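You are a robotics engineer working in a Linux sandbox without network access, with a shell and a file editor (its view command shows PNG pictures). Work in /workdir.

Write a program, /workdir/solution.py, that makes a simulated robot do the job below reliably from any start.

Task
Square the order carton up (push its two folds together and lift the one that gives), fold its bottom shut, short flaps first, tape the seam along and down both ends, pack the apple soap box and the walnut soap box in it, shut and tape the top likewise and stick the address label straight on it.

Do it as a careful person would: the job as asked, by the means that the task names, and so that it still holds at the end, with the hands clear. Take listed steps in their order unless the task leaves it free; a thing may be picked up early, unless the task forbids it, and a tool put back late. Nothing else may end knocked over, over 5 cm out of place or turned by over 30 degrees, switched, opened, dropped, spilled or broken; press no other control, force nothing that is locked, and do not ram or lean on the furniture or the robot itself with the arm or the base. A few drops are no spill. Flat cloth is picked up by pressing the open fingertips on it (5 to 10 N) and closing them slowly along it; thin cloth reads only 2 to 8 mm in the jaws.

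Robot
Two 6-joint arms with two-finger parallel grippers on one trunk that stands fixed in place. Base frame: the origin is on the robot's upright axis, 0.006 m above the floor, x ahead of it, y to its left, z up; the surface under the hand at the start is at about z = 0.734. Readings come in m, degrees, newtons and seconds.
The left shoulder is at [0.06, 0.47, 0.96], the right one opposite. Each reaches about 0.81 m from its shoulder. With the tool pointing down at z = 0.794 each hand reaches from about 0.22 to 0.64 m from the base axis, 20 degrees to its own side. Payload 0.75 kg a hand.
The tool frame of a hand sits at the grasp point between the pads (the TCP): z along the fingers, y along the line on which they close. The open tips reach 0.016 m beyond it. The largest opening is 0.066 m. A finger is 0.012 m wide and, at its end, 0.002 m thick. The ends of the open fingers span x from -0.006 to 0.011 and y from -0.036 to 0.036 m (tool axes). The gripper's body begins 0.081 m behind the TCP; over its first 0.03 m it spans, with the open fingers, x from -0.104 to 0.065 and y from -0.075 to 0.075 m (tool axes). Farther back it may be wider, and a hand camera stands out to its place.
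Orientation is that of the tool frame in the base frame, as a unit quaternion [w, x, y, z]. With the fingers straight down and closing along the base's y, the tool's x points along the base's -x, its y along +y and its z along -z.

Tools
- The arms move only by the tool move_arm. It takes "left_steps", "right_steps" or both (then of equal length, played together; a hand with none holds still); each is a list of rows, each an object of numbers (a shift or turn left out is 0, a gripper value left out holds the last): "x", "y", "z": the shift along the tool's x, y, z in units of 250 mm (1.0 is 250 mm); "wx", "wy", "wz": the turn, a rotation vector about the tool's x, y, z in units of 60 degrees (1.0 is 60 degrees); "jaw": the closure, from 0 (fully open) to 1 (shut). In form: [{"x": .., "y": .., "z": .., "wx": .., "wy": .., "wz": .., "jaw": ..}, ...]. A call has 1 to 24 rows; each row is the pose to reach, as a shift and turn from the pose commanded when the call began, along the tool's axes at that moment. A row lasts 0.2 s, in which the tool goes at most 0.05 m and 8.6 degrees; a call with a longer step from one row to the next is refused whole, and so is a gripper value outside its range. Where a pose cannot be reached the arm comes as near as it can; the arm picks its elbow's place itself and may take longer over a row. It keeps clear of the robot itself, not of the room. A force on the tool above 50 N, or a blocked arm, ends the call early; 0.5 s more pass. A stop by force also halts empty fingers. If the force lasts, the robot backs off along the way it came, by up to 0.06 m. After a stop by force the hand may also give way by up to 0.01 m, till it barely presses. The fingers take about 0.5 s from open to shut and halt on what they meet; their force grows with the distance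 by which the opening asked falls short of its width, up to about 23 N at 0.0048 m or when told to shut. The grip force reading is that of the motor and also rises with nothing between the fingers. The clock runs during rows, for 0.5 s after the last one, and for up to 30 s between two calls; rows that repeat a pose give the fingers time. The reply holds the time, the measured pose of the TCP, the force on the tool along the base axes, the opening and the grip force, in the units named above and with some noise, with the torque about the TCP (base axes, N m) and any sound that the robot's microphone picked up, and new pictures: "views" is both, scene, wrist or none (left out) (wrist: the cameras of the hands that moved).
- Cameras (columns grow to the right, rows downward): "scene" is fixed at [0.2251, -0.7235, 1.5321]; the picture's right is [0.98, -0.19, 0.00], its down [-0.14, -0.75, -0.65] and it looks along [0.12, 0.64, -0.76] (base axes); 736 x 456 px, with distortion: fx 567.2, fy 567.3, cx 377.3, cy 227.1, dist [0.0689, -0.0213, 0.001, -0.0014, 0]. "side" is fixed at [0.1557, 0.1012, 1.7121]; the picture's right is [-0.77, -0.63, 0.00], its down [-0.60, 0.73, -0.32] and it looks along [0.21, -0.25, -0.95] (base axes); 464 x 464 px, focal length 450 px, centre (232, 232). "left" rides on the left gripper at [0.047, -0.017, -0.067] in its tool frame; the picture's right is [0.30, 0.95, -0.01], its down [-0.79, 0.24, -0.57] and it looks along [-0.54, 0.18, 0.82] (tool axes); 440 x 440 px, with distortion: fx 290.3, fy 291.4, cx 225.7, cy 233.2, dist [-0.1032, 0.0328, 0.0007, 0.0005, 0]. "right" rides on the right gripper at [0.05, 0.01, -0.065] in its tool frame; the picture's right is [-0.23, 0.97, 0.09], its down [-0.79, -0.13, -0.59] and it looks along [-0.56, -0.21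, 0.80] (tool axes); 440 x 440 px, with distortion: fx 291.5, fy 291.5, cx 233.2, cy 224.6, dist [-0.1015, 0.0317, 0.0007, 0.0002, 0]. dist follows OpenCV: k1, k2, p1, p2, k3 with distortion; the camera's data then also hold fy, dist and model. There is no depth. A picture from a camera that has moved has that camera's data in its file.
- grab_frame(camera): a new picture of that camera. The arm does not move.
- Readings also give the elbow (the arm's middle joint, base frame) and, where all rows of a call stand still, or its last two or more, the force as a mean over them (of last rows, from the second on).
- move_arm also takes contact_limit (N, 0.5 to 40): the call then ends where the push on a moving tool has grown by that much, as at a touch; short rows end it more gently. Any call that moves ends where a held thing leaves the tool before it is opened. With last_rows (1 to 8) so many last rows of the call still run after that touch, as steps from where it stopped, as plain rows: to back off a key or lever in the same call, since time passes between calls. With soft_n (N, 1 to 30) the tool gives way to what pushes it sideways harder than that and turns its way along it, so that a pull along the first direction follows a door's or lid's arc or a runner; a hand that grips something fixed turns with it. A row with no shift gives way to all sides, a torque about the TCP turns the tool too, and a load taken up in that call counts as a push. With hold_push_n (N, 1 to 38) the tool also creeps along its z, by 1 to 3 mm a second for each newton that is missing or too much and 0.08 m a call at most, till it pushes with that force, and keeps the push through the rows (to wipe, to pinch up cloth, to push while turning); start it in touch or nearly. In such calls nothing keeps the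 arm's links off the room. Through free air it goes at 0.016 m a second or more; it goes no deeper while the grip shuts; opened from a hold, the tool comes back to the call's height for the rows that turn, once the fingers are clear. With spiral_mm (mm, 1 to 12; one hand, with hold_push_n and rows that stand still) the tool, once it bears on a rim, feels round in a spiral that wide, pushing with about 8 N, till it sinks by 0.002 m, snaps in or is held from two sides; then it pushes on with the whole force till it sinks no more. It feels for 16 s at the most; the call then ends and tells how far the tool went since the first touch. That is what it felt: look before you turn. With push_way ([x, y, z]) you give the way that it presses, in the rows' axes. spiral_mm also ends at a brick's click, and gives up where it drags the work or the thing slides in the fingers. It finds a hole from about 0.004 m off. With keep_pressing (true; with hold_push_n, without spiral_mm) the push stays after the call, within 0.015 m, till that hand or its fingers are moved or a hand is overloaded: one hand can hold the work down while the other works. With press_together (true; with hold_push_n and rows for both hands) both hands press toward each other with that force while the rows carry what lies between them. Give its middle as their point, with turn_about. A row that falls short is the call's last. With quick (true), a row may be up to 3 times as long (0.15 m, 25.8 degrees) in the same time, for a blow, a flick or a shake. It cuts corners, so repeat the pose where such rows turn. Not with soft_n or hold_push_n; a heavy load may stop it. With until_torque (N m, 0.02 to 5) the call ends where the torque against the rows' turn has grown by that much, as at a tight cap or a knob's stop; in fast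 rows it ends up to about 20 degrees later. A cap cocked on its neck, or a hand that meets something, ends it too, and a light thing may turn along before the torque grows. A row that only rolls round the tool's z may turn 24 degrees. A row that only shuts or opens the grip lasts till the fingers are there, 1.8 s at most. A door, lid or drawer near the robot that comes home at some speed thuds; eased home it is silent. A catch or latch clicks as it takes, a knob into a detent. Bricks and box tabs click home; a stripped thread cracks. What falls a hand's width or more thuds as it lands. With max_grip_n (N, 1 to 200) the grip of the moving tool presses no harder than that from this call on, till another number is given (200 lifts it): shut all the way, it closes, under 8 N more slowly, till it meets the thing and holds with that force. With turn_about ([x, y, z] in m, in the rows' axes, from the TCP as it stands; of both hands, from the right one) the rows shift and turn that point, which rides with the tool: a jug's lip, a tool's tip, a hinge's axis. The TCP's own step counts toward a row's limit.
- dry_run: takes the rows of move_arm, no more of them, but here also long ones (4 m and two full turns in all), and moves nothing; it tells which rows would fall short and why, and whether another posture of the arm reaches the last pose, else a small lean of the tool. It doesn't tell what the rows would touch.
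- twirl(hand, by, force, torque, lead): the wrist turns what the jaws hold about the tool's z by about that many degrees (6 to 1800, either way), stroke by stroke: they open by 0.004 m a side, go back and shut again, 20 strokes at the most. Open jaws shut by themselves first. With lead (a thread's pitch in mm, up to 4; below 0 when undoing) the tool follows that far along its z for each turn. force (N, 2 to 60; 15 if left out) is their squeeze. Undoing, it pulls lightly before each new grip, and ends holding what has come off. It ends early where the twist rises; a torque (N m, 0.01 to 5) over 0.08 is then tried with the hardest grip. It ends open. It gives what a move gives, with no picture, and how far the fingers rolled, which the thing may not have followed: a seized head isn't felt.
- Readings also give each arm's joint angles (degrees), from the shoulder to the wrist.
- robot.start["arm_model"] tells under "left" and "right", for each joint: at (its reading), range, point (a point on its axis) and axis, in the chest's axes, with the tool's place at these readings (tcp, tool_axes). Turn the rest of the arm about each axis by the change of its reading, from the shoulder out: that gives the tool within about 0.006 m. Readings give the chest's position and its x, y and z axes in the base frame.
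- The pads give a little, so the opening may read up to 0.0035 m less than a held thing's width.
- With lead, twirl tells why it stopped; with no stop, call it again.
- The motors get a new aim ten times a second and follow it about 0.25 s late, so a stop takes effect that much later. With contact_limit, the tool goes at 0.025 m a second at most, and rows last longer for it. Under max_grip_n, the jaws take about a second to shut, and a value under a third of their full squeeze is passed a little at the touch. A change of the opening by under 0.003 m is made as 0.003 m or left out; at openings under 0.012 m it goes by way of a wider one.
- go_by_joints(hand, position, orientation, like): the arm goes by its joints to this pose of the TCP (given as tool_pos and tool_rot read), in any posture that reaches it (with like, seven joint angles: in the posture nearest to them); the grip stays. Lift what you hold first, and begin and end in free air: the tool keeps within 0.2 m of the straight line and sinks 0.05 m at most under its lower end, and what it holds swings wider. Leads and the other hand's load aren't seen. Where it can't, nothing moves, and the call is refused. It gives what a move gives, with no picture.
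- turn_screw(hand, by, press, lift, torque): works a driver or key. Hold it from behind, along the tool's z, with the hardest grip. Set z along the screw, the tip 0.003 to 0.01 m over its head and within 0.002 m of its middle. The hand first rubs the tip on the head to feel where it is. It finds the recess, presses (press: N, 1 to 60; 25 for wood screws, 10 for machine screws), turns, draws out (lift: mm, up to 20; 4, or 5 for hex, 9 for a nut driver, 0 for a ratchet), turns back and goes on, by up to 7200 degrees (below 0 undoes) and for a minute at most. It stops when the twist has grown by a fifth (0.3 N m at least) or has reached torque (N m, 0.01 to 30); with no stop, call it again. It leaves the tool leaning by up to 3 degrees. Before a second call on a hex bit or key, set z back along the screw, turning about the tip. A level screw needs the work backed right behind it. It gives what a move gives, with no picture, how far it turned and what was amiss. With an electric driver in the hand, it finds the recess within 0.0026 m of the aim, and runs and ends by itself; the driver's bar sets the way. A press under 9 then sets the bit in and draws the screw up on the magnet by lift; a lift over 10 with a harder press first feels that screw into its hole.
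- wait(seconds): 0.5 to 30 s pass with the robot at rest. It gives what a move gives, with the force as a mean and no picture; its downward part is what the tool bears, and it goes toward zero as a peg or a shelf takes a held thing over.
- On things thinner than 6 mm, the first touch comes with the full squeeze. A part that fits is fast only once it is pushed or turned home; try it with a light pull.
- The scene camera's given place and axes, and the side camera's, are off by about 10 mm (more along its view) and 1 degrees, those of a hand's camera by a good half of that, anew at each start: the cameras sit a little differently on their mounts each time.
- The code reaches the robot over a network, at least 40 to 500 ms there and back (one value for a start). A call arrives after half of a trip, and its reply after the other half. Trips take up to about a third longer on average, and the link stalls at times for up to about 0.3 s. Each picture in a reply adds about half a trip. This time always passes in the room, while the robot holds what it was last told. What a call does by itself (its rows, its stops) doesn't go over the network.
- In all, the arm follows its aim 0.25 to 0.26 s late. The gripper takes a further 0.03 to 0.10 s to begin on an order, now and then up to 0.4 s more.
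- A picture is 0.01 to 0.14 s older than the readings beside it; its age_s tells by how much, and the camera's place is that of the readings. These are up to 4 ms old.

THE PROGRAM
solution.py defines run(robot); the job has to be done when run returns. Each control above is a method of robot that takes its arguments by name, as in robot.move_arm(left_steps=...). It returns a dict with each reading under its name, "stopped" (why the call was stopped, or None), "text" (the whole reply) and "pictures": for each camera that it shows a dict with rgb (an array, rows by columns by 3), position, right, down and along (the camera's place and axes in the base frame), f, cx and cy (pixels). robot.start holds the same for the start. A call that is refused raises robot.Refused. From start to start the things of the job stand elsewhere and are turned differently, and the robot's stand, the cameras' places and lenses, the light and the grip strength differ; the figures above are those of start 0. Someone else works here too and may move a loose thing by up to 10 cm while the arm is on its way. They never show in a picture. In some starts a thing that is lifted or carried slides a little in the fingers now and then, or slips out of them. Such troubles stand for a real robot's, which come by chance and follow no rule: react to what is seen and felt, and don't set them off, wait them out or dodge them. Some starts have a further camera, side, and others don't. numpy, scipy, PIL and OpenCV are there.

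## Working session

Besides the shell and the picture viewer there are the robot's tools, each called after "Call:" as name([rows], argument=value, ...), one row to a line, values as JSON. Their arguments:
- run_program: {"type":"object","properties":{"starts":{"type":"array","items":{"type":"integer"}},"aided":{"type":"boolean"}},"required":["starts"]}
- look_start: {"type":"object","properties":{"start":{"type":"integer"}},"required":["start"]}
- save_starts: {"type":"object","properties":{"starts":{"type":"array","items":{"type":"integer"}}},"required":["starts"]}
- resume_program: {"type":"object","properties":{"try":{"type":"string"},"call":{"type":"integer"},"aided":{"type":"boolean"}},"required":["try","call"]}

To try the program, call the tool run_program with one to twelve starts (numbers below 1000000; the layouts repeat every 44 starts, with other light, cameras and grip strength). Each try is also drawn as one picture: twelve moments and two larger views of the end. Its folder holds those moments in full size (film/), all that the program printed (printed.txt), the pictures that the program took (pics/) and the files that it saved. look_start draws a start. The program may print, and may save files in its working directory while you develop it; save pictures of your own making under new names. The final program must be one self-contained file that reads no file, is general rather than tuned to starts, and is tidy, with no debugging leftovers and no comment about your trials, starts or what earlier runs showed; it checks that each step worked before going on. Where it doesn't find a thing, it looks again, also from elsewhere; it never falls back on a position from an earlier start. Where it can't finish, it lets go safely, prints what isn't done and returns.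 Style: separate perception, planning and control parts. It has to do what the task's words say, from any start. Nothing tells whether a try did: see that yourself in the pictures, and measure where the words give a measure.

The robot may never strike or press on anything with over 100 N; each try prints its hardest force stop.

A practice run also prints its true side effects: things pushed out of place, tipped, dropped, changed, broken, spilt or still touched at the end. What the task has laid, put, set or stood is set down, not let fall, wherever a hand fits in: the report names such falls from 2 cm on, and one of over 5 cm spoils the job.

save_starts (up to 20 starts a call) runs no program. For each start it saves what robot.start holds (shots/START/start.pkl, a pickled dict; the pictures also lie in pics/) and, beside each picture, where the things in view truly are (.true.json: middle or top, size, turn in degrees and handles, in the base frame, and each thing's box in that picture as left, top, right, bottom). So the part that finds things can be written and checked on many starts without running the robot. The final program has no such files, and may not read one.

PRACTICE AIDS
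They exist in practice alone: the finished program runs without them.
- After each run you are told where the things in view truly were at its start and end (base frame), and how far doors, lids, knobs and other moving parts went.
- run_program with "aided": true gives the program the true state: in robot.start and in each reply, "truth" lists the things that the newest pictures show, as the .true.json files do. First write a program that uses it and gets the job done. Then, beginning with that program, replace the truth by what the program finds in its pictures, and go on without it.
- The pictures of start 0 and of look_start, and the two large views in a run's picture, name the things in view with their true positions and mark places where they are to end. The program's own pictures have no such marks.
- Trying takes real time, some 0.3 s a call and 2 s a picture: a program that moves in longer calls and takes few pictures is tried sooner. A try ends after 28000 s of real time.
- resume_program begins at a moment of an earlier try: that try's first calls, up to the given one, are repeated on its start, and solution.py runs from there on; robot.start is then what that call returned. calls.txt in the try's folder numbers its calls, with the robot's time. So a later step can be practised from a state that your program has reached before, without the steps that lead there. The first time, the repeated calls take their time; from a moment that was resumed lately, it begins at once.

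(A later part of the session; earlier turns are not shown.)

```bash
cd /workdir && wc -l src/*.py && cat src/10_geometry.py src/20_robot.py
```

```text
  176 src/10_geometry.py
  104 src/20_robot.py
  225 src/30_vision.py
  170 src/40_things.py
  219 src/50_perception.py
  207 src/60_planning.py
  154 src/65_skills.py
  129 src/66_skills2.py
  158 src/70_control.py
  162 src/80_job.py
   83 src/85_steps.py
   12 src/90_run.py
 1799 total
import copy
import re
from itertools import product
from types import SimpleNamespace

import cv2
import numpy as np
from scipy import ndimage
from scipy.optimize import least_squares
from scipy.sparse.csgraph import shortest_path
from scipy.spatial.transform import Rotation

# ======================================================================================
# Geometry
# ======================================================================================

X, Y, UP = np.eye(3)


class Trouble(Exception):
    """A step could not be planned, or did not come out as it should."""


def unit(v):
    v = np.asarray(v, float)
    return v / np.linalg.norm(v, axis=-1, keepdims=True)


def level(v):
    return unit(np.asarray(v, float) * [1, 1, 0])


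def sin(degrees):
    return np.sin(np.radians(degrees))


def cos(degrees):
    return np.cos(np.radians(degrees))


def heading(degrees):
    return np.array([cos(degrees), sin(degrees), 0.0])


def azimuth(v):
    return np.degrees(np.arctan2(v[1], v[0]))


def wrap(degrees, period=360):
    return (degrees + period / 2) % period - period / 2


def spin(axis, angle):
    """Rotation matrices about a coordinate axis (0, 1 or 2); angles in radians."""
    angle = np.asarray(angle, float)
    i, j = (axis + 1) % 3, (axis + 2) % 3
    R = np.zeros(angle.shape + (3, 3))
    R[..., axis, axis] = 1
    R[..., i, i] = R[..., j, j] = np.cos(angle)
    R[..., j, i] = np.sin(angle)
    R[..., i, j] = -R[..., j, i]
    return R


def pose(p=(0, 0, 0), R=np.eye(3)):
    p, R = np.asarray(p, float), np.asarray(R, float)
    T = np.zeros(np.broadcast_shapes(p.shape[:-1], R.shape[:-2]) + (4, 4))
    T[..., :3, :3], T[..., :3, 3], T[..., 3, 3] = R, p, 1
    return T


def inverse(T):
    return np.linalg.inv(T)


def apply(T, points):
    return np.asarray(points, float) @ T[:3, :3].T + T[:3, 3]


def rotation(axis, degrees):
    return Rotation.from_rotvec(unit(axis) * np.radians(degrees)).as_matrix()


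def about(point, axis, degrees):
    """The motion that turns about a line."""
    R = rotation(axis, degrees)
    return pose(point - R @ point, R)


def shifted(T, by):
    return pose(by) @ T


def axes(z, y):
    """The orientation with this z axis whose y axis is nearest to the given one."""
    z = unit(z)
    y = unit(y - z * np.dot(y, z))
    return np.column_stack([np.cross(y, z), y, z])


def twist(T):
    """A pose as shift and rotation vector."""
    turn = Rotation.from_matrix(T[..., :3, :3].reshape(-1, 3, 3)).as_rotvec()
    return np.concatenate([T[..., :3, 3], turn.reshape(T.shape[:-2] + (3,))], -1)


def untwist(v):
    return pose(v[..., :3], Rotation.from_rotvec(v[..., 3:].reshape(-1, 3)).as_matrix().reshape(v.shape[:-1] + (3, 3)))


def between(A, B, parts):
    """Poses on the straight way from A to B."""
    return A @ untwist(np.multiply.outer(parts, twist(inverse(A) @ B)))


def effort(A, B, step, turn):
    """How many steps of this length (m) and turn (degrees) lead from poses A to poses B."""
    cosine = ((A[..., :3, :3] * B[..., :3, :3]).sum((-1, -2)) - 1) / 2
    return np.maximum(np.linalg.norm((B - A)[..., :3, 3], axis=-1) / step, np.degrees(np.arccos(np.clip(cosine, -1, 1))) / turn)


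def steps(A, B, step, turn, least=1):
    """The poses after A, up to B, in even steps no larger than these."""
    count = max(least, int(np.ceil(effort(A, B, step, turn).max() - 1e-6)))
    return [B] if count == 1 else list(between(A, B, np.arange(1, count + 1) / count))


class Boxes:
    """A set of oriented boxes: poses T (..., n, 4, 4) and half sizes (n, 3)."""

    def __init__(self, T=np.zeros((0, 4, 4)), half=np.zeros((0, 3))):
        self.T, self.half = T, half

    @classmethod
    def spanning(cls, *spans):
        """From rows (x0, x1, y0, y1, z0, z1)."""
        spans = np.array(spans, float).reshape(-1, 3, 2)
        return cls(pose(spans.mean(2)), abs(spans[..., 1] - spans[..., 0]) / 2)

    def at(self, T):
        return Boxes(T[..., None, :, :] @ self.T, self.half)

    def __getitem__(self, which):
        return Boxes(self.T[..., which, :, :], self.half[which])

    def grown(self, by):
        return Boxes(self.T, self.half + by)

    def __add__(self, other):
        lead = np.broadcast_shapes(self.T.shape[:-3], other.T.shape[:-3])
        both = [np.broadcast_to(b.T, lead + b.T.shape[-3:]) for b in (self, other)]
        return Boxes(np.concatenate(both, -3), np.concatenate([self.half, other.half]))

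    def corners(self):
        signs = np.array([[x, y, z] for x in (-1, 1) for y in (-1, 1) for z in (-1, 1)])
        return (signs * self.half[:, None]) @ np.swapaxes(self.T[..., :3, :3], -1, -2) + self.T[..., None, :3, 3]

    def clearance(self, other, enough=0.06):
        """The least gap to the other boxes (separating axes; below 0 they overlap), for each leading index."""
        lead = np.broadcast_shapes(self.T.shape[:-3], other.T.shape[:-3])
        least = np.full(int(np.prod(lead)), enough)
        if not len(self.half) or not len(other.half):
            return least.reshape(lead)
        A, B = (np.broadcast_to(b.T, lead + b.T.shape[-3:]).reshape((-1,) + b.T.shape[-3:]) for b in (self, other))
        offset = (A[:, None, :, :3, 3] - B[:, :, None, :3, 3]) @ B[:, :, :3, :3]
        rough = np.linalg.norm(np.maximum(abs(offset) - other.half[:, None], 0), axis=-1) - np.linalg.norm(self.half, axis=1)
        k, j, i = np.nonzero(rough < enough)
        t, a, b = offset[k, j, i], other.half[j], self.half[i]
        R = np.swapaxes(B[k, j, :3, :3], 1, 2) @ A[k, i, :3, :3]
        S, n1, n2 = abs(R), [1, 2, 0], [2, 0, 1]
        faces_a = abs(t) - a - (S * b[:, None]).sum(2)
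        faces_b = abs((t[:, :, None] * R).sum(1)) - b - (S * a[:, :, None]).sum(1)
        edges = (abs(t[:, n2, None] * R[:, n1] - t[:, n1, None] * R[:, n2]) - a[:, n1, None] * S[:, n2] - a[:, n2, None] * S[:, n1]
                 - b[:, None, n1] * S[:, :, n2] - b[:, None, n2] * S[:, :, n1] - 1e-5) / np.sqrt(np.maximum(1 - R * R, 1e-10))
        np.minimum.at(least, k, np.hstack([faces_a, faces_b, edges.reshape(-1, 9)]).max(1))
        return least.reshape(lead)


# ======================================================================================
# The robot's model
# ======================================================================================

HANDS = ("left", "right")
OTHER = {"left": "right", "right": "left"}
LIMITS = np.radians([[-175, 175], [-104, 70], [2, 178], [-175, 175], [-105, 126], [-175, 175]])
STIFFNESS = np.array([68.0, 220, 200, 30, 50, 6])  # N m / rad
FLEX = 0.15  # the joints give by so much more than their readings show
UPPER_ARM, FOREARM, HAND_LENGTH = np.array([0.06, 0, 0.3]), 0.3, 0.2
TIP = 0.0145  # how far the fingertips reach beyond the TCP
OPEN = 0.066

LINK_BOXES = (Boxes.spanning((-0.02, 0.02, -0.045, 0.045, 0.08, 0.31), (0, 0.085, -0.055, 0.055, 0.275, 0.325)),
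              Boxes.spanning((-0.022, 0.022, -0.05, 0.05, -0.02, 0.07), (-0.022, 0.022, -0.022, 0.022, 0.07, 0.2)),
              Boxes.spanning((-0.038, 0.02, -0.032, 0.032, -0.1, 0.018)),
              Boxes.spanning((-0.038, 0.02, -0.026, 0.026, 0, 0.07)))
HAND_BOXES = Boxes.spanning((-0.037, 0.017, -0.018, 0.018, -0.145, -0.1),  # motor
                            (-0.017, 0.024, -0.075, 0.075, -0.107, -0.081),  # rail
                            (-0.114, -0.062, -0.022, 0.022, -0.145, -0.1),  # block on the back
                            (-0.07, -0.03, -0.015, 0.015, -0.143, -0.12),  # its bracket
                            (0.024, 0.065, -0.028, 0.028, -0.09, -0.055))  # camera
FINGER_BOXES = Boxes.spanning((-0.03, 0.03, 0.01, 0.036, -0.081, -0.04), (-0.023, 0.023, 0.006, 0.025, -0.04, -0.022),
                              (-0.016, 0.016, 0.003, 0.016, -0.022, -0.004), (-0.009, 0.009, 0, 0.006, -0.004, TIP))
STAND = Boxes.spanning((-0.3, 0.195, -0.58, 0.58, 0.795, 0.835), (-0.3, -0.17, -0.05, 0.05, 0.83, 1.7),
                       (-0.05, 0.125, 0.405, 0.535, 0.83, 0.96), (-0.05, 0.125, -0.535, -0.405, 0.83, 0.96))


def finger_boxes(gap, tips=True):
    finger = FINGER_BOXES[:4 if tips else 2].at(pose(np.multiply.outer(gap, Y / 2)))
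    return finger + finger.at(np.diag([-1.0, -1, 1, 1]))


def finger_wedges(gap):
    """The corners of a snug hull round each finger, in the tool's frame."""
    return np.array([[(x * wide + 0.0015, s * (gap / 2 + y), z) for wide, ys, z in
                      ((0.0055, (-0.002, 0.005), TIP + 0.003), (0.036, (0.005, 0.04), -0.055)) for x in (-1, 1) for y in ys]
                     for s in (-1, 1)])


class Arm:
    """Kinematics of one arm in terms of its joint readings, corrected by what calibration has found."""

    def __init__(self, hand):
        self.hand, self.sign = hand, 1 if hand == "right" else -1
        self.shoulder = np.array([0.06, -0.47 * self.sign, 0.96])
        self.base, self.offsets = pose(self.shoulder), np.zeros(6)

    def links(self, q):
        """Frames of upper arm, forearm, rolled forearm, wrist and tool for joint readings q (..., 6)."""
        q = q + self.offsets
        waist = spin(2, self.sign * q[..., 0])
        upper, fore = waist @ spin(1, q[..., 1]), waist @ spin(1, q[..., 1] + q[..., 2])
        elbow = upper @ UPPER_ARM
        wrist = elbow + FOREARM * fore[..., 2]
        rolled = fore @ spin(2, self.sign * q[..., 3])
        bent = rolled @ spin(1, q[..., 4])
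        tool = bent @ spin(2, self.sign * q[..., 5])
        places = np.stack([0 * elbow, elbow, wrist, wrist, wrist + HAND_LENGTH * tool[..., 2]], -2)
        return self.base @ pose(places, np.stack([upper, fore, rolled, bent, tool], -3))

    def forward(self, q):
        return self.links(q)[..., 4, :, :]

    def backward(self, T, flipped=False):
        """Joint readings for tool poses T (..., 4, 4), with the wrist bent one way or the other; NaN out of reach."""
        T = inverse(self.base) @ T
        s, g, R = self.sign, -1 if flipped else 1, T[..., :3, :3]
        d = T[..., :3, 3] - HAND_LENGTH * R[..., 2]
        waist, out, upper = np.arctan2(d[..., 1], d[..., 0]), np.hypot(d[..., 0], d[..., 1]), np.linalg.norm(UPPER_ARM)
        c = (out ** 2 + d[..., 2] ** 2 - upper ** 2 - FOREARM ** 2) / (2 * upper * FOREARM)
        elbow = np.arccos(np.where(abs(c) <= 1, c, np.nan))
        slope = np.arctan2(out, d[..., 2]) - np.arctan2(FOREARM * np.sin(elbow), upper + FOREARM * c)
        shoulder = slope - np.arctan2(UPPER_ARM[0], UPPER_ARM[2])
        M = np.swapaxes(spin(2, waist) @ spin(1, slope + elbow), -1, -2) @ R
        wrist = (s * np.arctan2(g * M[..., 1, 2], g * M[..., 0, 2]), g * np.arccos(np.clip(M[..., 2, 2], -1, 1)),
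                 s * np.arctan2(g * M[..., 2, 1], -g * M[..., 2, 0]))
        return np.stack([s * waist, shoulder, slope + elbow - shoulder, *wrist], -1) - self.offsets

    def give(self, q, force, at=(0, 0, TIP)):
        """How far the soft joints give under a force (base axes) on a point of the tool."""
        F = self.links(q)
        point = F[..., 4, :3, :] @ [*at, 1]
        directions = np.stack([np.broadcast_to(self.sign * UP, point.shape), F[..., 0, :3, 1], F[..., 0, :3, 1],
                               self.sign * F[..., 1, :3, 2], F[..., 2, :3, 1], self.sign * F[..., 4, :3, 2]], -2)
        levers = point[..., None, :] - F[..., :3, 3][..., [0, 0, 1, 2, 2, 2], :]
        return (np.cross(levers, np.asarray(force, float)[..., None, :]) * directions).sum(-1) / STIFFNESS

    def lag(self, q, sense):
        """How far the joints come to rest from their command, when they last moved in this sense (-1 to 1)."""
        out = (self.links(q)[[1, 2, 4], :3, 3] - self.shoulder) @ heading(self.sign * np.degrees(q[0]))
        shoulder, elbow = out @ [8.4, 9.3, 3.5], out @ [-12.8, 9.3, 3.5]  # moments of the arm's weight
        friction = np.array([0.15, 0.25 + 0.07 * abs(shoulder), 0.2 + 0.08 * abs(elbow), 0.4, 0.3, 0.3])
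        return np.radians([0, 0.16 * shoulder, 0.085 * elbow, 0, 0, 0] - sense * friction)

    def boxes(self, q, gap, tips=True, load=Boxes()):
        """The arm as boxes; load is what it carries, in the tool's frame."""
        F = self.links(q)
        boxes = (HAND_BOXES + finger_boxes(gap, tips) + load).at(F[..., 4, :, :])
        for i, link in enumerate(LINK_BOXES):
            boxes = boxes + link.at(F[..., i, :, :])
        return boxes
```

```bash
cd /workdir && cat src/40_things.py src/60_planning.py
```

```text
# ======================================================================================
# Perception: models of the things
# ======================================================================================

class Thing:
    """A thing on the table: x, y and yaw tell where, table how high the table is."""

    local_outline, local_solids, tint = None, None, None

    def __init__(self, x, y, yaw, table):
        self.x, self.y, self.yaw, self.table = x, y, yaw, table

    def changed(self, **values):
        other = copy.copy(self)
        vars(other).update(values)
        return other

    @property
    def place(self):
        return np.array([self.x, self.y, self.table])

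    @property
    def T(self):
        return pose(self.place, spin(2, np.radians(self.yaw)))

    def moved(self, by, turn=0.0):
        return self.changed(x=self.x + by[0], y=self.y + by[1], yaw=self.yaw + turn)

    def outline(self):
        return self.local_outline.at(self.T)

    def solids(self):
        return self.local_solids.at(self.T)

    def patches(self):
        """Points at which the thing shows its tint."""
        solids = self.solids()
        return np.concatenate([Boxes(solids.T, solids.half * part).corners() for part in (0.85, 0.65)]).reshape(-1, 3)


LENGTH, WIDTH, HEIGHT, FLAP, CARD = 0.22, 0.15, 0.101, 0.075, 0.004
SHORT, LONG = (1, 3), (0, 2)
TAPE_END = 0.055  # how far the tape runs down each end
HINGES = np.array([HEIGHT / 2, HEIGHT / 2 - CARD] * 2)
WALLS = np.array([LENGTH, WIDTH] * 2)
PANELS = np.array([(w / 2, CARD / 2, h) for w, h in zip(WALLS, HINGES)] + [(w / 2 - 0.003, CARD / 2, FLAP / 2) for w in WALLS] * 2)


class Carton(Thing):
    """The carton, standing. Its own x runs along the seam and its z up.

    Walls 0 to 3 face -y, +x, +y and -x. corner is the angle between walls (90 when square), flap0 to flap3 tell how
    far the upper flaps are folded in, and below how far the lower ones are (0, or 90 when shut).
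    """

    tint = (-0.36, -0.08), (-0.62, -0.16), (3.9, 9)
    edges = [Outline.box(half, 0.0105) for half in PANELS]
    local_outline = Outline.joined(edges)
    panel_of = np.repeat(np.arange(12), [len(e.points) for e in edges])
    corner, below, flap0, flap1, flap2, flap3 = 90.0, 0.0, 0.0, 0.0, 0.0, 0.0

    @property
    def flaps(self):
        return np.array([self.flap0, self.flap1, self.flap2, self.flap3])

    @property
    def middle(self):
        """The frame in the middle of the four walls."""
        return self.T @ pose((HEIGHT / 2 + (CARD / 2 if self.below else FLAP)) * UP)

    def walls(self):
        """Frames in the middle of the walls, with y inward."""
        side, turned = WIDTH / 2 * heading(self.corner), np.radians([0, self.corner, 180, 180 + self.corner])
        return self.middle @ pose([-side, LENGTH / 2 * X, side, -LENGTH / 2 * X], spin(2, turned)) @ pose(-CARD / 2 * Y)

    def hinges(self):
        """Frames in the middle of the upper flaps' creases, with x along them and y inward."""
        return self.walls() @ pose(np.outer(HINGES, UP))

    def solids(self):
        walls = self.walls()
        upper = walls @ pose(np.outer(HINGES, UP), spin(0, -np.radians(self.flaps))) @ pose(FLAP / 2 * UP)
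        lower = walls @ pose(np.outer(-HINGES, UP), spin(0, np.radians(self.below))) @ pose(-FLAP / 2 * UP)
        return Boxes(np.concatenate([walls, upper, lower]), PANELS)

    def outline(self):
        """The panels' edges; where one panel runs on flat into the next, the edge faces nowhere."""
        T, local = self.solids().T[self.panel_of], self.local_outline
        R = np.swapaxes(T[:, :3, :3], 1, 2)
        rim, wall, level = local.faces.sum(1), self.panel_of % 4, self.panel_of // 4
        bend = np.full(len(rim), 90.0)
        bend = np.where(rim[:, 2] == np.choose(level, [1, -1, 9]), abs(self.flaps[wall]), bend)
        bend = np.where(rim[:, 2] == np.choose(level, [-1, 9, 1]), self.below, bend)
        bend = np.where((level == 0) & (rim[:, 0] == (-1) ** wall), self.corner, bend)
        return Outline((local.points[:, None] @ R)[:, 0] + T[:, :3, 3], (local.along[:, None] @ R)[:, 0],
                       local.faces @ R * (bend > 20)[:, None, None])


class LyingCarton(Carton):
    """The carton lying on wall 0, flat or opened up. x and y tell where that wall's middle is, and yaw points to the
    fold that lifts. Its "upper" flaps are the bottom's."""

    corner = 2.0

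    @property
    def middle(self):
        return self.T @ pose(CARD * UP, spin(0, np.pi / 2)) @ pose(WIDTH / 2 * heading(self.corner))


class Unexplored(Thing):
    """The space that things may fill, as long as they have not been found."""

    local_solids = Boxes.spanning((0.2, 1, -1, 1, 0, 0.09), (0.6, 1, -0.7, 0.4, 0, 0.29))


class Soap(Thing):
    """A soap box; size is its extent along its own x and y and upward."""

    tints = {"apple": ((-0.07, 0.35), (-1.0, -0.3), (3.9, 9)), "walnut": ((-0.42, -0.14), (0.17, 0.6), (3.5, 9))}
    size = (0.08, 0.054, 0.03)

    def solids(self):
        return Boxes((self.T @ pose(self.size[2] / 2 * UP))[None], np.array([self.size]) / 2)

    def outline(self):
        box = self.solids()
        return Outline.box(box.half[0], 0.005).at(box.T[0])


class Feeder(Thing):
    """The label feeder; the label sticks out along its -y."""

    tint = (-0.16, 0.12), (-0.12, 0.16), (0, 9)
    top, label_front = 0.0755, -0.083
    local_solids = Boxes.spanning((-0.0595, 0.0595, -0.049, 0.058, 0, 0.073), (-0.038, 0.038, -0.083, -0.049, 0.0735, 0.075))
    local_outline = Outline.joined([Outline.box(local_solids.half[0], 0.007).at(local_solids.T[0]), Outline.polygon(
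        [(-0.038, -0.083, 0.0755), (0.038, -0.083, 0.0755), (0.038, 0.031, 0.0755), (-0.038, 0.031, 0.0755)], 0.006)])

    def patches(self):
        """On its grey top and the white label."""
        return apply(self.T, [(x, y, self.top) for x in spread(0.05, 0.025) for y in spread(0.04, 0.02)])


class Leaflet(Thing):
    """The instruction sheet, which leans back along its y."""

    tint = (-0.12, 0.1), (-0.15, 0.12), (4.9, 9)
    sheet = pose((0, -0.0965, 0), spin(0, np.radians(62.5)))
    local_solids = Boxes.spanning((-0.21, 0.21, 0, 0.297, -0.004, 0)).at(sheet)
    local_outline = Outline.polygon([(-0.21, 0, 0), (0.21, 0, 0), (0.21, 0.297, 0), (-0.21, 0.297, 0)], 0.012).at(sheet)


class Gun(Thing):
    """The tape gun, lying on its side plate. Its x runs from the handle's end to the roller."""

    tint = (-3, -0.7), (-0.9, 0.3), (0, 9)
    roll, roller = np.array([(0.038, 0.0075, 0.031), (0.141, -0.05, 0.031)])
    local_solids = Boxes.spanning((-0.152, -0.012, -0.0265, -0.0085, 0.013, 0.046), (0.11, 0.152, -0.06, -0.022, 0, 0.053))
    for corner in (0, 60, 120):
        local_solids += Boxes.spanning((-0.047, 0.047, -0.027, 0.027, 0, 0.054)).at(pose((0.038, 0.0075, 0), rotation(UP, corner)))
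    local_outline = Outline.joined([Outline.circle((0.038, 0.0075, 0.055), 0.0545, 44), Outline.circle((0.038, 0.0075, 0.055), 0.0375, 30),
                                    Outline.circle((0.141, -0.05, 0.056), 0.0125, 10),
                                    Outline.box(local_solids.half[0], 0.007).at(local_solids.T[0])])

    def patches(self):
        """On the red handle and the red hub."""
        return Outline.joined([Outline.line((-0.145, -0.0175, 0.035), (-0.05, -0.0175, 0.035), 8),
                               Outline.circle((0.038, 0.0075, 0.055), 0.022, 8)]).at(self.T).points


# ======================================================================================
# Planning: motions, the choice among them, and ways through free air
# ======================================================================================

JOINT_COST = np.array([1.0, 1.0, 1.0, 0.6, 0.7, 0.6])
ROOM_WALLS = Boxes.spanning((0.82, 1, -1.2, 1, 0.5, 2), (-0.5, 1, 0.6, 0.8, 0.5, 2))


def headroom(q):
    """How many degrees the joints are from their limits and the arm from full stretch."""
    room = np.minimum((q - LIMITS[:, 0]).min(-1), (LIMITS[:, 1] - q).min(-1))
    return np.nan_to_num(np.minimum(np.degrees(room), np.degrees(q[..., 2]) - 24), nan=-99)


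class Motion:
    """What one hand or both are to do, as a series of keys in one or more phases.

    A key holds, for each hand, its pose T, its opening and the force with which it pushes; the pace at which the key
    is approached (step and turn for a row, least number of rows); and work, the thing that is handled, as boxes.
    """

    def __init__(self, hands, T, gap, work=Boxes(), force=0.0, cost=0.0):
        self.hands = (hands,) if isinstance(hands, str) else tuple(hands)
        self.keys, self.phase, self.cost = [], 0, cost
        self.q, self.choice, self.load = None, None, {}
        self.to(T, gap, force, work)

    def to(self, T=None, gap=None, force=None, work=None, step=0.02, turn=6, rows=1, carry=False):
        """Go on to a further key; what is left out stays as it was. With carry, the work moves with the first hand."""
        count, last = len(self.hands), self.keys[-1] if self.keys else None
        T = last.T if T is None else np.reshape(T, (count, 4, 4))
        gap = last.gap if gap is None else np.broadcast_to(gap, count)
        force = last.force if force is None else np.broadcast_to(force, (count, 3))
        work = last.work if work is None else work
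        way = steps(last.T, T, 0.04, 20) if last else [T]
        for part, poses in zip(np.arange(1, len(way) + 1) / len(way), way):
            self.keys.append(SimpleNamespace(
                T=poses, gap=gap, force=force if part == 1 else last.force + part * (force - last.force), phase=self.phase,
                work=work.at(poses[0] @ inverse(last.T[0])) if carry else work, step=step, turn=turn, rows=rows))
        return self

    def by(self, shift, **how):
        return self.to(shifted(self.keys[-1].T, shift), **how)

    def then(self):
        """Begin the next phase."""
        self.phase += 1
        return self

    def series(self, name):
        return np.array([getattr(key, name) for key in self.keys])

    def work(self):
        return Boxes(np.array([key.work.T for key in self.keys]), self.keys[0].work.half)


def alternatives(make, *things, **choices):
    """The motions that make gives for these things, for every combination of the choices."""
    for values in product(*choices.values()):
        choice = dict(zip(choices, values))
        motion = make(*things, **choice)
        if motion:
            motion.choice = choice
            yield motion


class Planner:
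    """Chooses among motions, and finds ways to them, that keep the arms clear of the room, the things and each other."""

    def __init__(self, arms, things):
        self.arms, self.things = arms, things
        self.random = np.random.default_rng(0)
        self.table_edge = None

    def on_table(self, points):
        """How far all the points lie inside the table's edge."""
        return apply(inverse(self.table_edge), points)[..., 0].min()

    def furniture(self, without=()):
        return sum((thing.solids() for name, thing in self.things.items() if name not in without), STAND + ROOM_WALLS)

    def obstacles(self, moving, without=()):
        table = Boxes.spanning((0, 1, -1.2, 1, 0.5, self.things["carton"].table))
        return sum((self.arms.boxes(hand) for hand in HANDS if hand not in (*moving, *without)), self.furniture(without) + table)

    def postures(self, motion):
        """Choose how each wrist is bent. Gives the cost of that, which is infinite where the arm can't follow."""
        T, total = motion.series("T"), 0.0
        motion.q = []
        for k, hand in enumerate(motion.hands):
            both = [self.arms.models[hand].backward(T[:, k], flipped) for flipped in (False, True)]
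            costs = [np.inf, np.inf]
            for flipped, q in enumerate(both):
                room, jump = headroom(q).min(), abs(np.diff(q, axis=0)).max(initial=0)
                if room > 3 and jump < 0.9:
                    travel = np.linalg.norm((q[0] - self.arms.goal[hand]) * JOINT_COST)
                    costs[flipped] = 0.05 * max(15 - room, 0) + max(jump - 0.5, 0) + 0.15 * travel
            flipped = int(costs[1] < costs[0])
            motion.q.append(both[flipped])
            total += min(costs)
        return total

    def tightness(self, motion, obstacles, furniture, margin):
        """The cost of the narrow places on a motion, which is infinite where it would hit something."""
        gaps, count = motion.series("gap"), len(motion.hands)
        work, load = motion.work(), {**self.arms.load, **motion.load}
        whole, bodies = ([self.arms.models[hand].boxes(motion.q[k], gaps[:, k], tips, load[hand] if tips or not len(work.half) else Boxes())
                          for k, hand in enumerate(motion.hands)] for tips in (True, False))
        room = min(min(bodies[k].clearance(obstacles).min(), whole[k].clearance(furniture).min()) for k in range(count))
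        if count == 2 and room > margin:
            room = min(room, whole[0].clearance(whole[1]).min() - 0.005)
        if room < margin:
            return np.inf
        near = min(body.clearance(work, 0.02).min() for body in bodies)
        swept = work.clearance(furniture, 0.03)
        if near < 0 or swept.min() < min(0.008, swept[0] - 0.002):
            return np.inf
        return 40 * max(margin + 0.025 - room, 0) + 60 * max(0.012 - near, 0) + 40 * (0.03 - swept.min())

    def feasible(self, motions, without=(), margin=0.005, only_better=False):
        """The motions that can be done, with their costs completed; the things named don't count as obstacles."""
        obstacles = {hands: self.obstacles(hands, without) for hands in (HANDS[:1], HANDS[1:], HANDS)}
        furniture, best = self.furniture(without), np.inf
        for motion in sorted(motions, key=lambda motion: motion.cost):
            if motion.cost < best:
                motion.cost += self.postures(motion)
            if motion.cost < best:
                motion.cost += self.tightness(motion, obstacles[motion.hands], furniture, margin)
            if motion.cost < best:
                best = motion.cost if only_better else best
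                yield motion

    def options(self, make, name, thing, **choices):
        """The alternatives of a motion. Where each hand has its styles, only the best of either hand are paired."""
        if "styles" not in choices:
            yield from alternatives(make, thing, **choices)
            return
        styles = choices.pop("styles")
        for values in product(*choices.values()):
            choice, best = {key: [value] for key, value in zip(choices, values)}, []
            for hand in HANDS:
                alone = alternatives(make, thing, styles=[{hand: style} for style in styles] * all(best), **choice)
                best.append([motion.choice["styles"] for motion in sorted(self.feasible(alone, (name, *HANDS)), key=lambda m: m.cost)[:4]])
            yield from alternatives(make, thing, styles=[{**left, **right} for left, right in product(*best)], **choice)

    def best(self, motions, without=(), margin=0.005):
        return min(self.feasible(motions, without, margin, only_better=True), key=lambda motion: motion.cost, default=None)

    def choose(self, purpose, motions, without=(), margin=0.005):
        motion = self.best(motions, without, margin)
        if not motion:
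            raise Trouble("no way to " + purpose)
        return motion

    def swept(self, motion):
        """The space that arms and work take up, key by key."""
        gaps = motion.series("gap").T
        return sum((self.arms.models[hand].boxes(q, gap) for hand, q, gap in zip(motion.hands, motion.q, gaps)), motion.work())

    def route(self, hand, goal, gap, margin=0.035):
        """A path in joint space: straight if that is free, else over a lazily checked random road map."""
        start, obstacles = self.arms.goal[hand], self.obstacles([hand])
        ends = np.array([start, goal])

        def room(q):
            return self.arms.models[hand].boxes(q, gap, load=self.arms.load[hand]).clearance(obstacles)

        def free(q):
            away = np.linalg.norm((q[:, None] - ends) * JOINT_COST, axis=2)
            return room(q) >= np.minimum(margin, (room_at_ends - 0.003 + 0.03 * away).min(1))

        def line(a, b):
            return np.linspace(a, b, int(np.degrees(np.linalg.norm(b - a)) / 3) + 2)

        room_at_ends = room(ends)
        if free(line(start, goal)).all():
            return line(start, goal)
        for count, scatter in ((150, 1), (400, 1.8)):
            along = np.clip(self.random.uniform(-0.5, 1.5, (count, 1)) + self.random.normal(0, 0.2, (count, 6)), 0, 1)
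            aside = self.random.normal([0, -0.4, -0.1, 0, 0, 0], scatter * np.array([0.4, 0.2, 0.25, 0.3, 0.4, 0.2]), (count, 6))
            nodes = start + (goal - start) * along + self.random.uniform(0, 1, (count, 1)) * aside
            nodes = np.vstack([ends, nodes[(headroom(nodes) > 4) & free(nodes)]])
            cost, checked = np.linalg.norm((nodes[:, None] - nodes) * JOINT_COST, axis=2) + 0.05, set()
            for _ in range(300):
                onward, way = shortest_path(cost, "D", indices=1, return_predecessors=True)[1], [0]
                if onward[0] < 0:
                    break
                while way[-1] != 1:
                    way.append(onward[way[-1]])
                legs = list(zip(way, way[1:]))
                for i, j in legs:
                    if (i, j) not in checked and not free(line(nodes[i], nodes[j])).all():
                        cost[i, j] = cost[j, i] = np.inf
                        break
                    checked.add((i, j))
                else:
                    return np.vstack([start] + [line(nodes[i], nodes[j])[1:] for i, j in legs])
        raise Trouble(f"no free way for the {hand} arm")

    def viewpoints(self, hand, mount, target, distances, slant=0.5, count=150):
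        """Poses from which the hand's camera looks at the target, past its fingers."""
        for _ in range(count):
            sight = unit(self.random.normal(0, slant, 3) * [1, 1, 0] - UP)
            camera = pose(target - sight * self.random.uniform(*distances), axes(sight, heading(self.random.uniform(0, 360))))
            yield Motion(hand, camera @ pose(R=spin(0, -0.15)) @ inverse(mount), self.arms.gap[hand])
```

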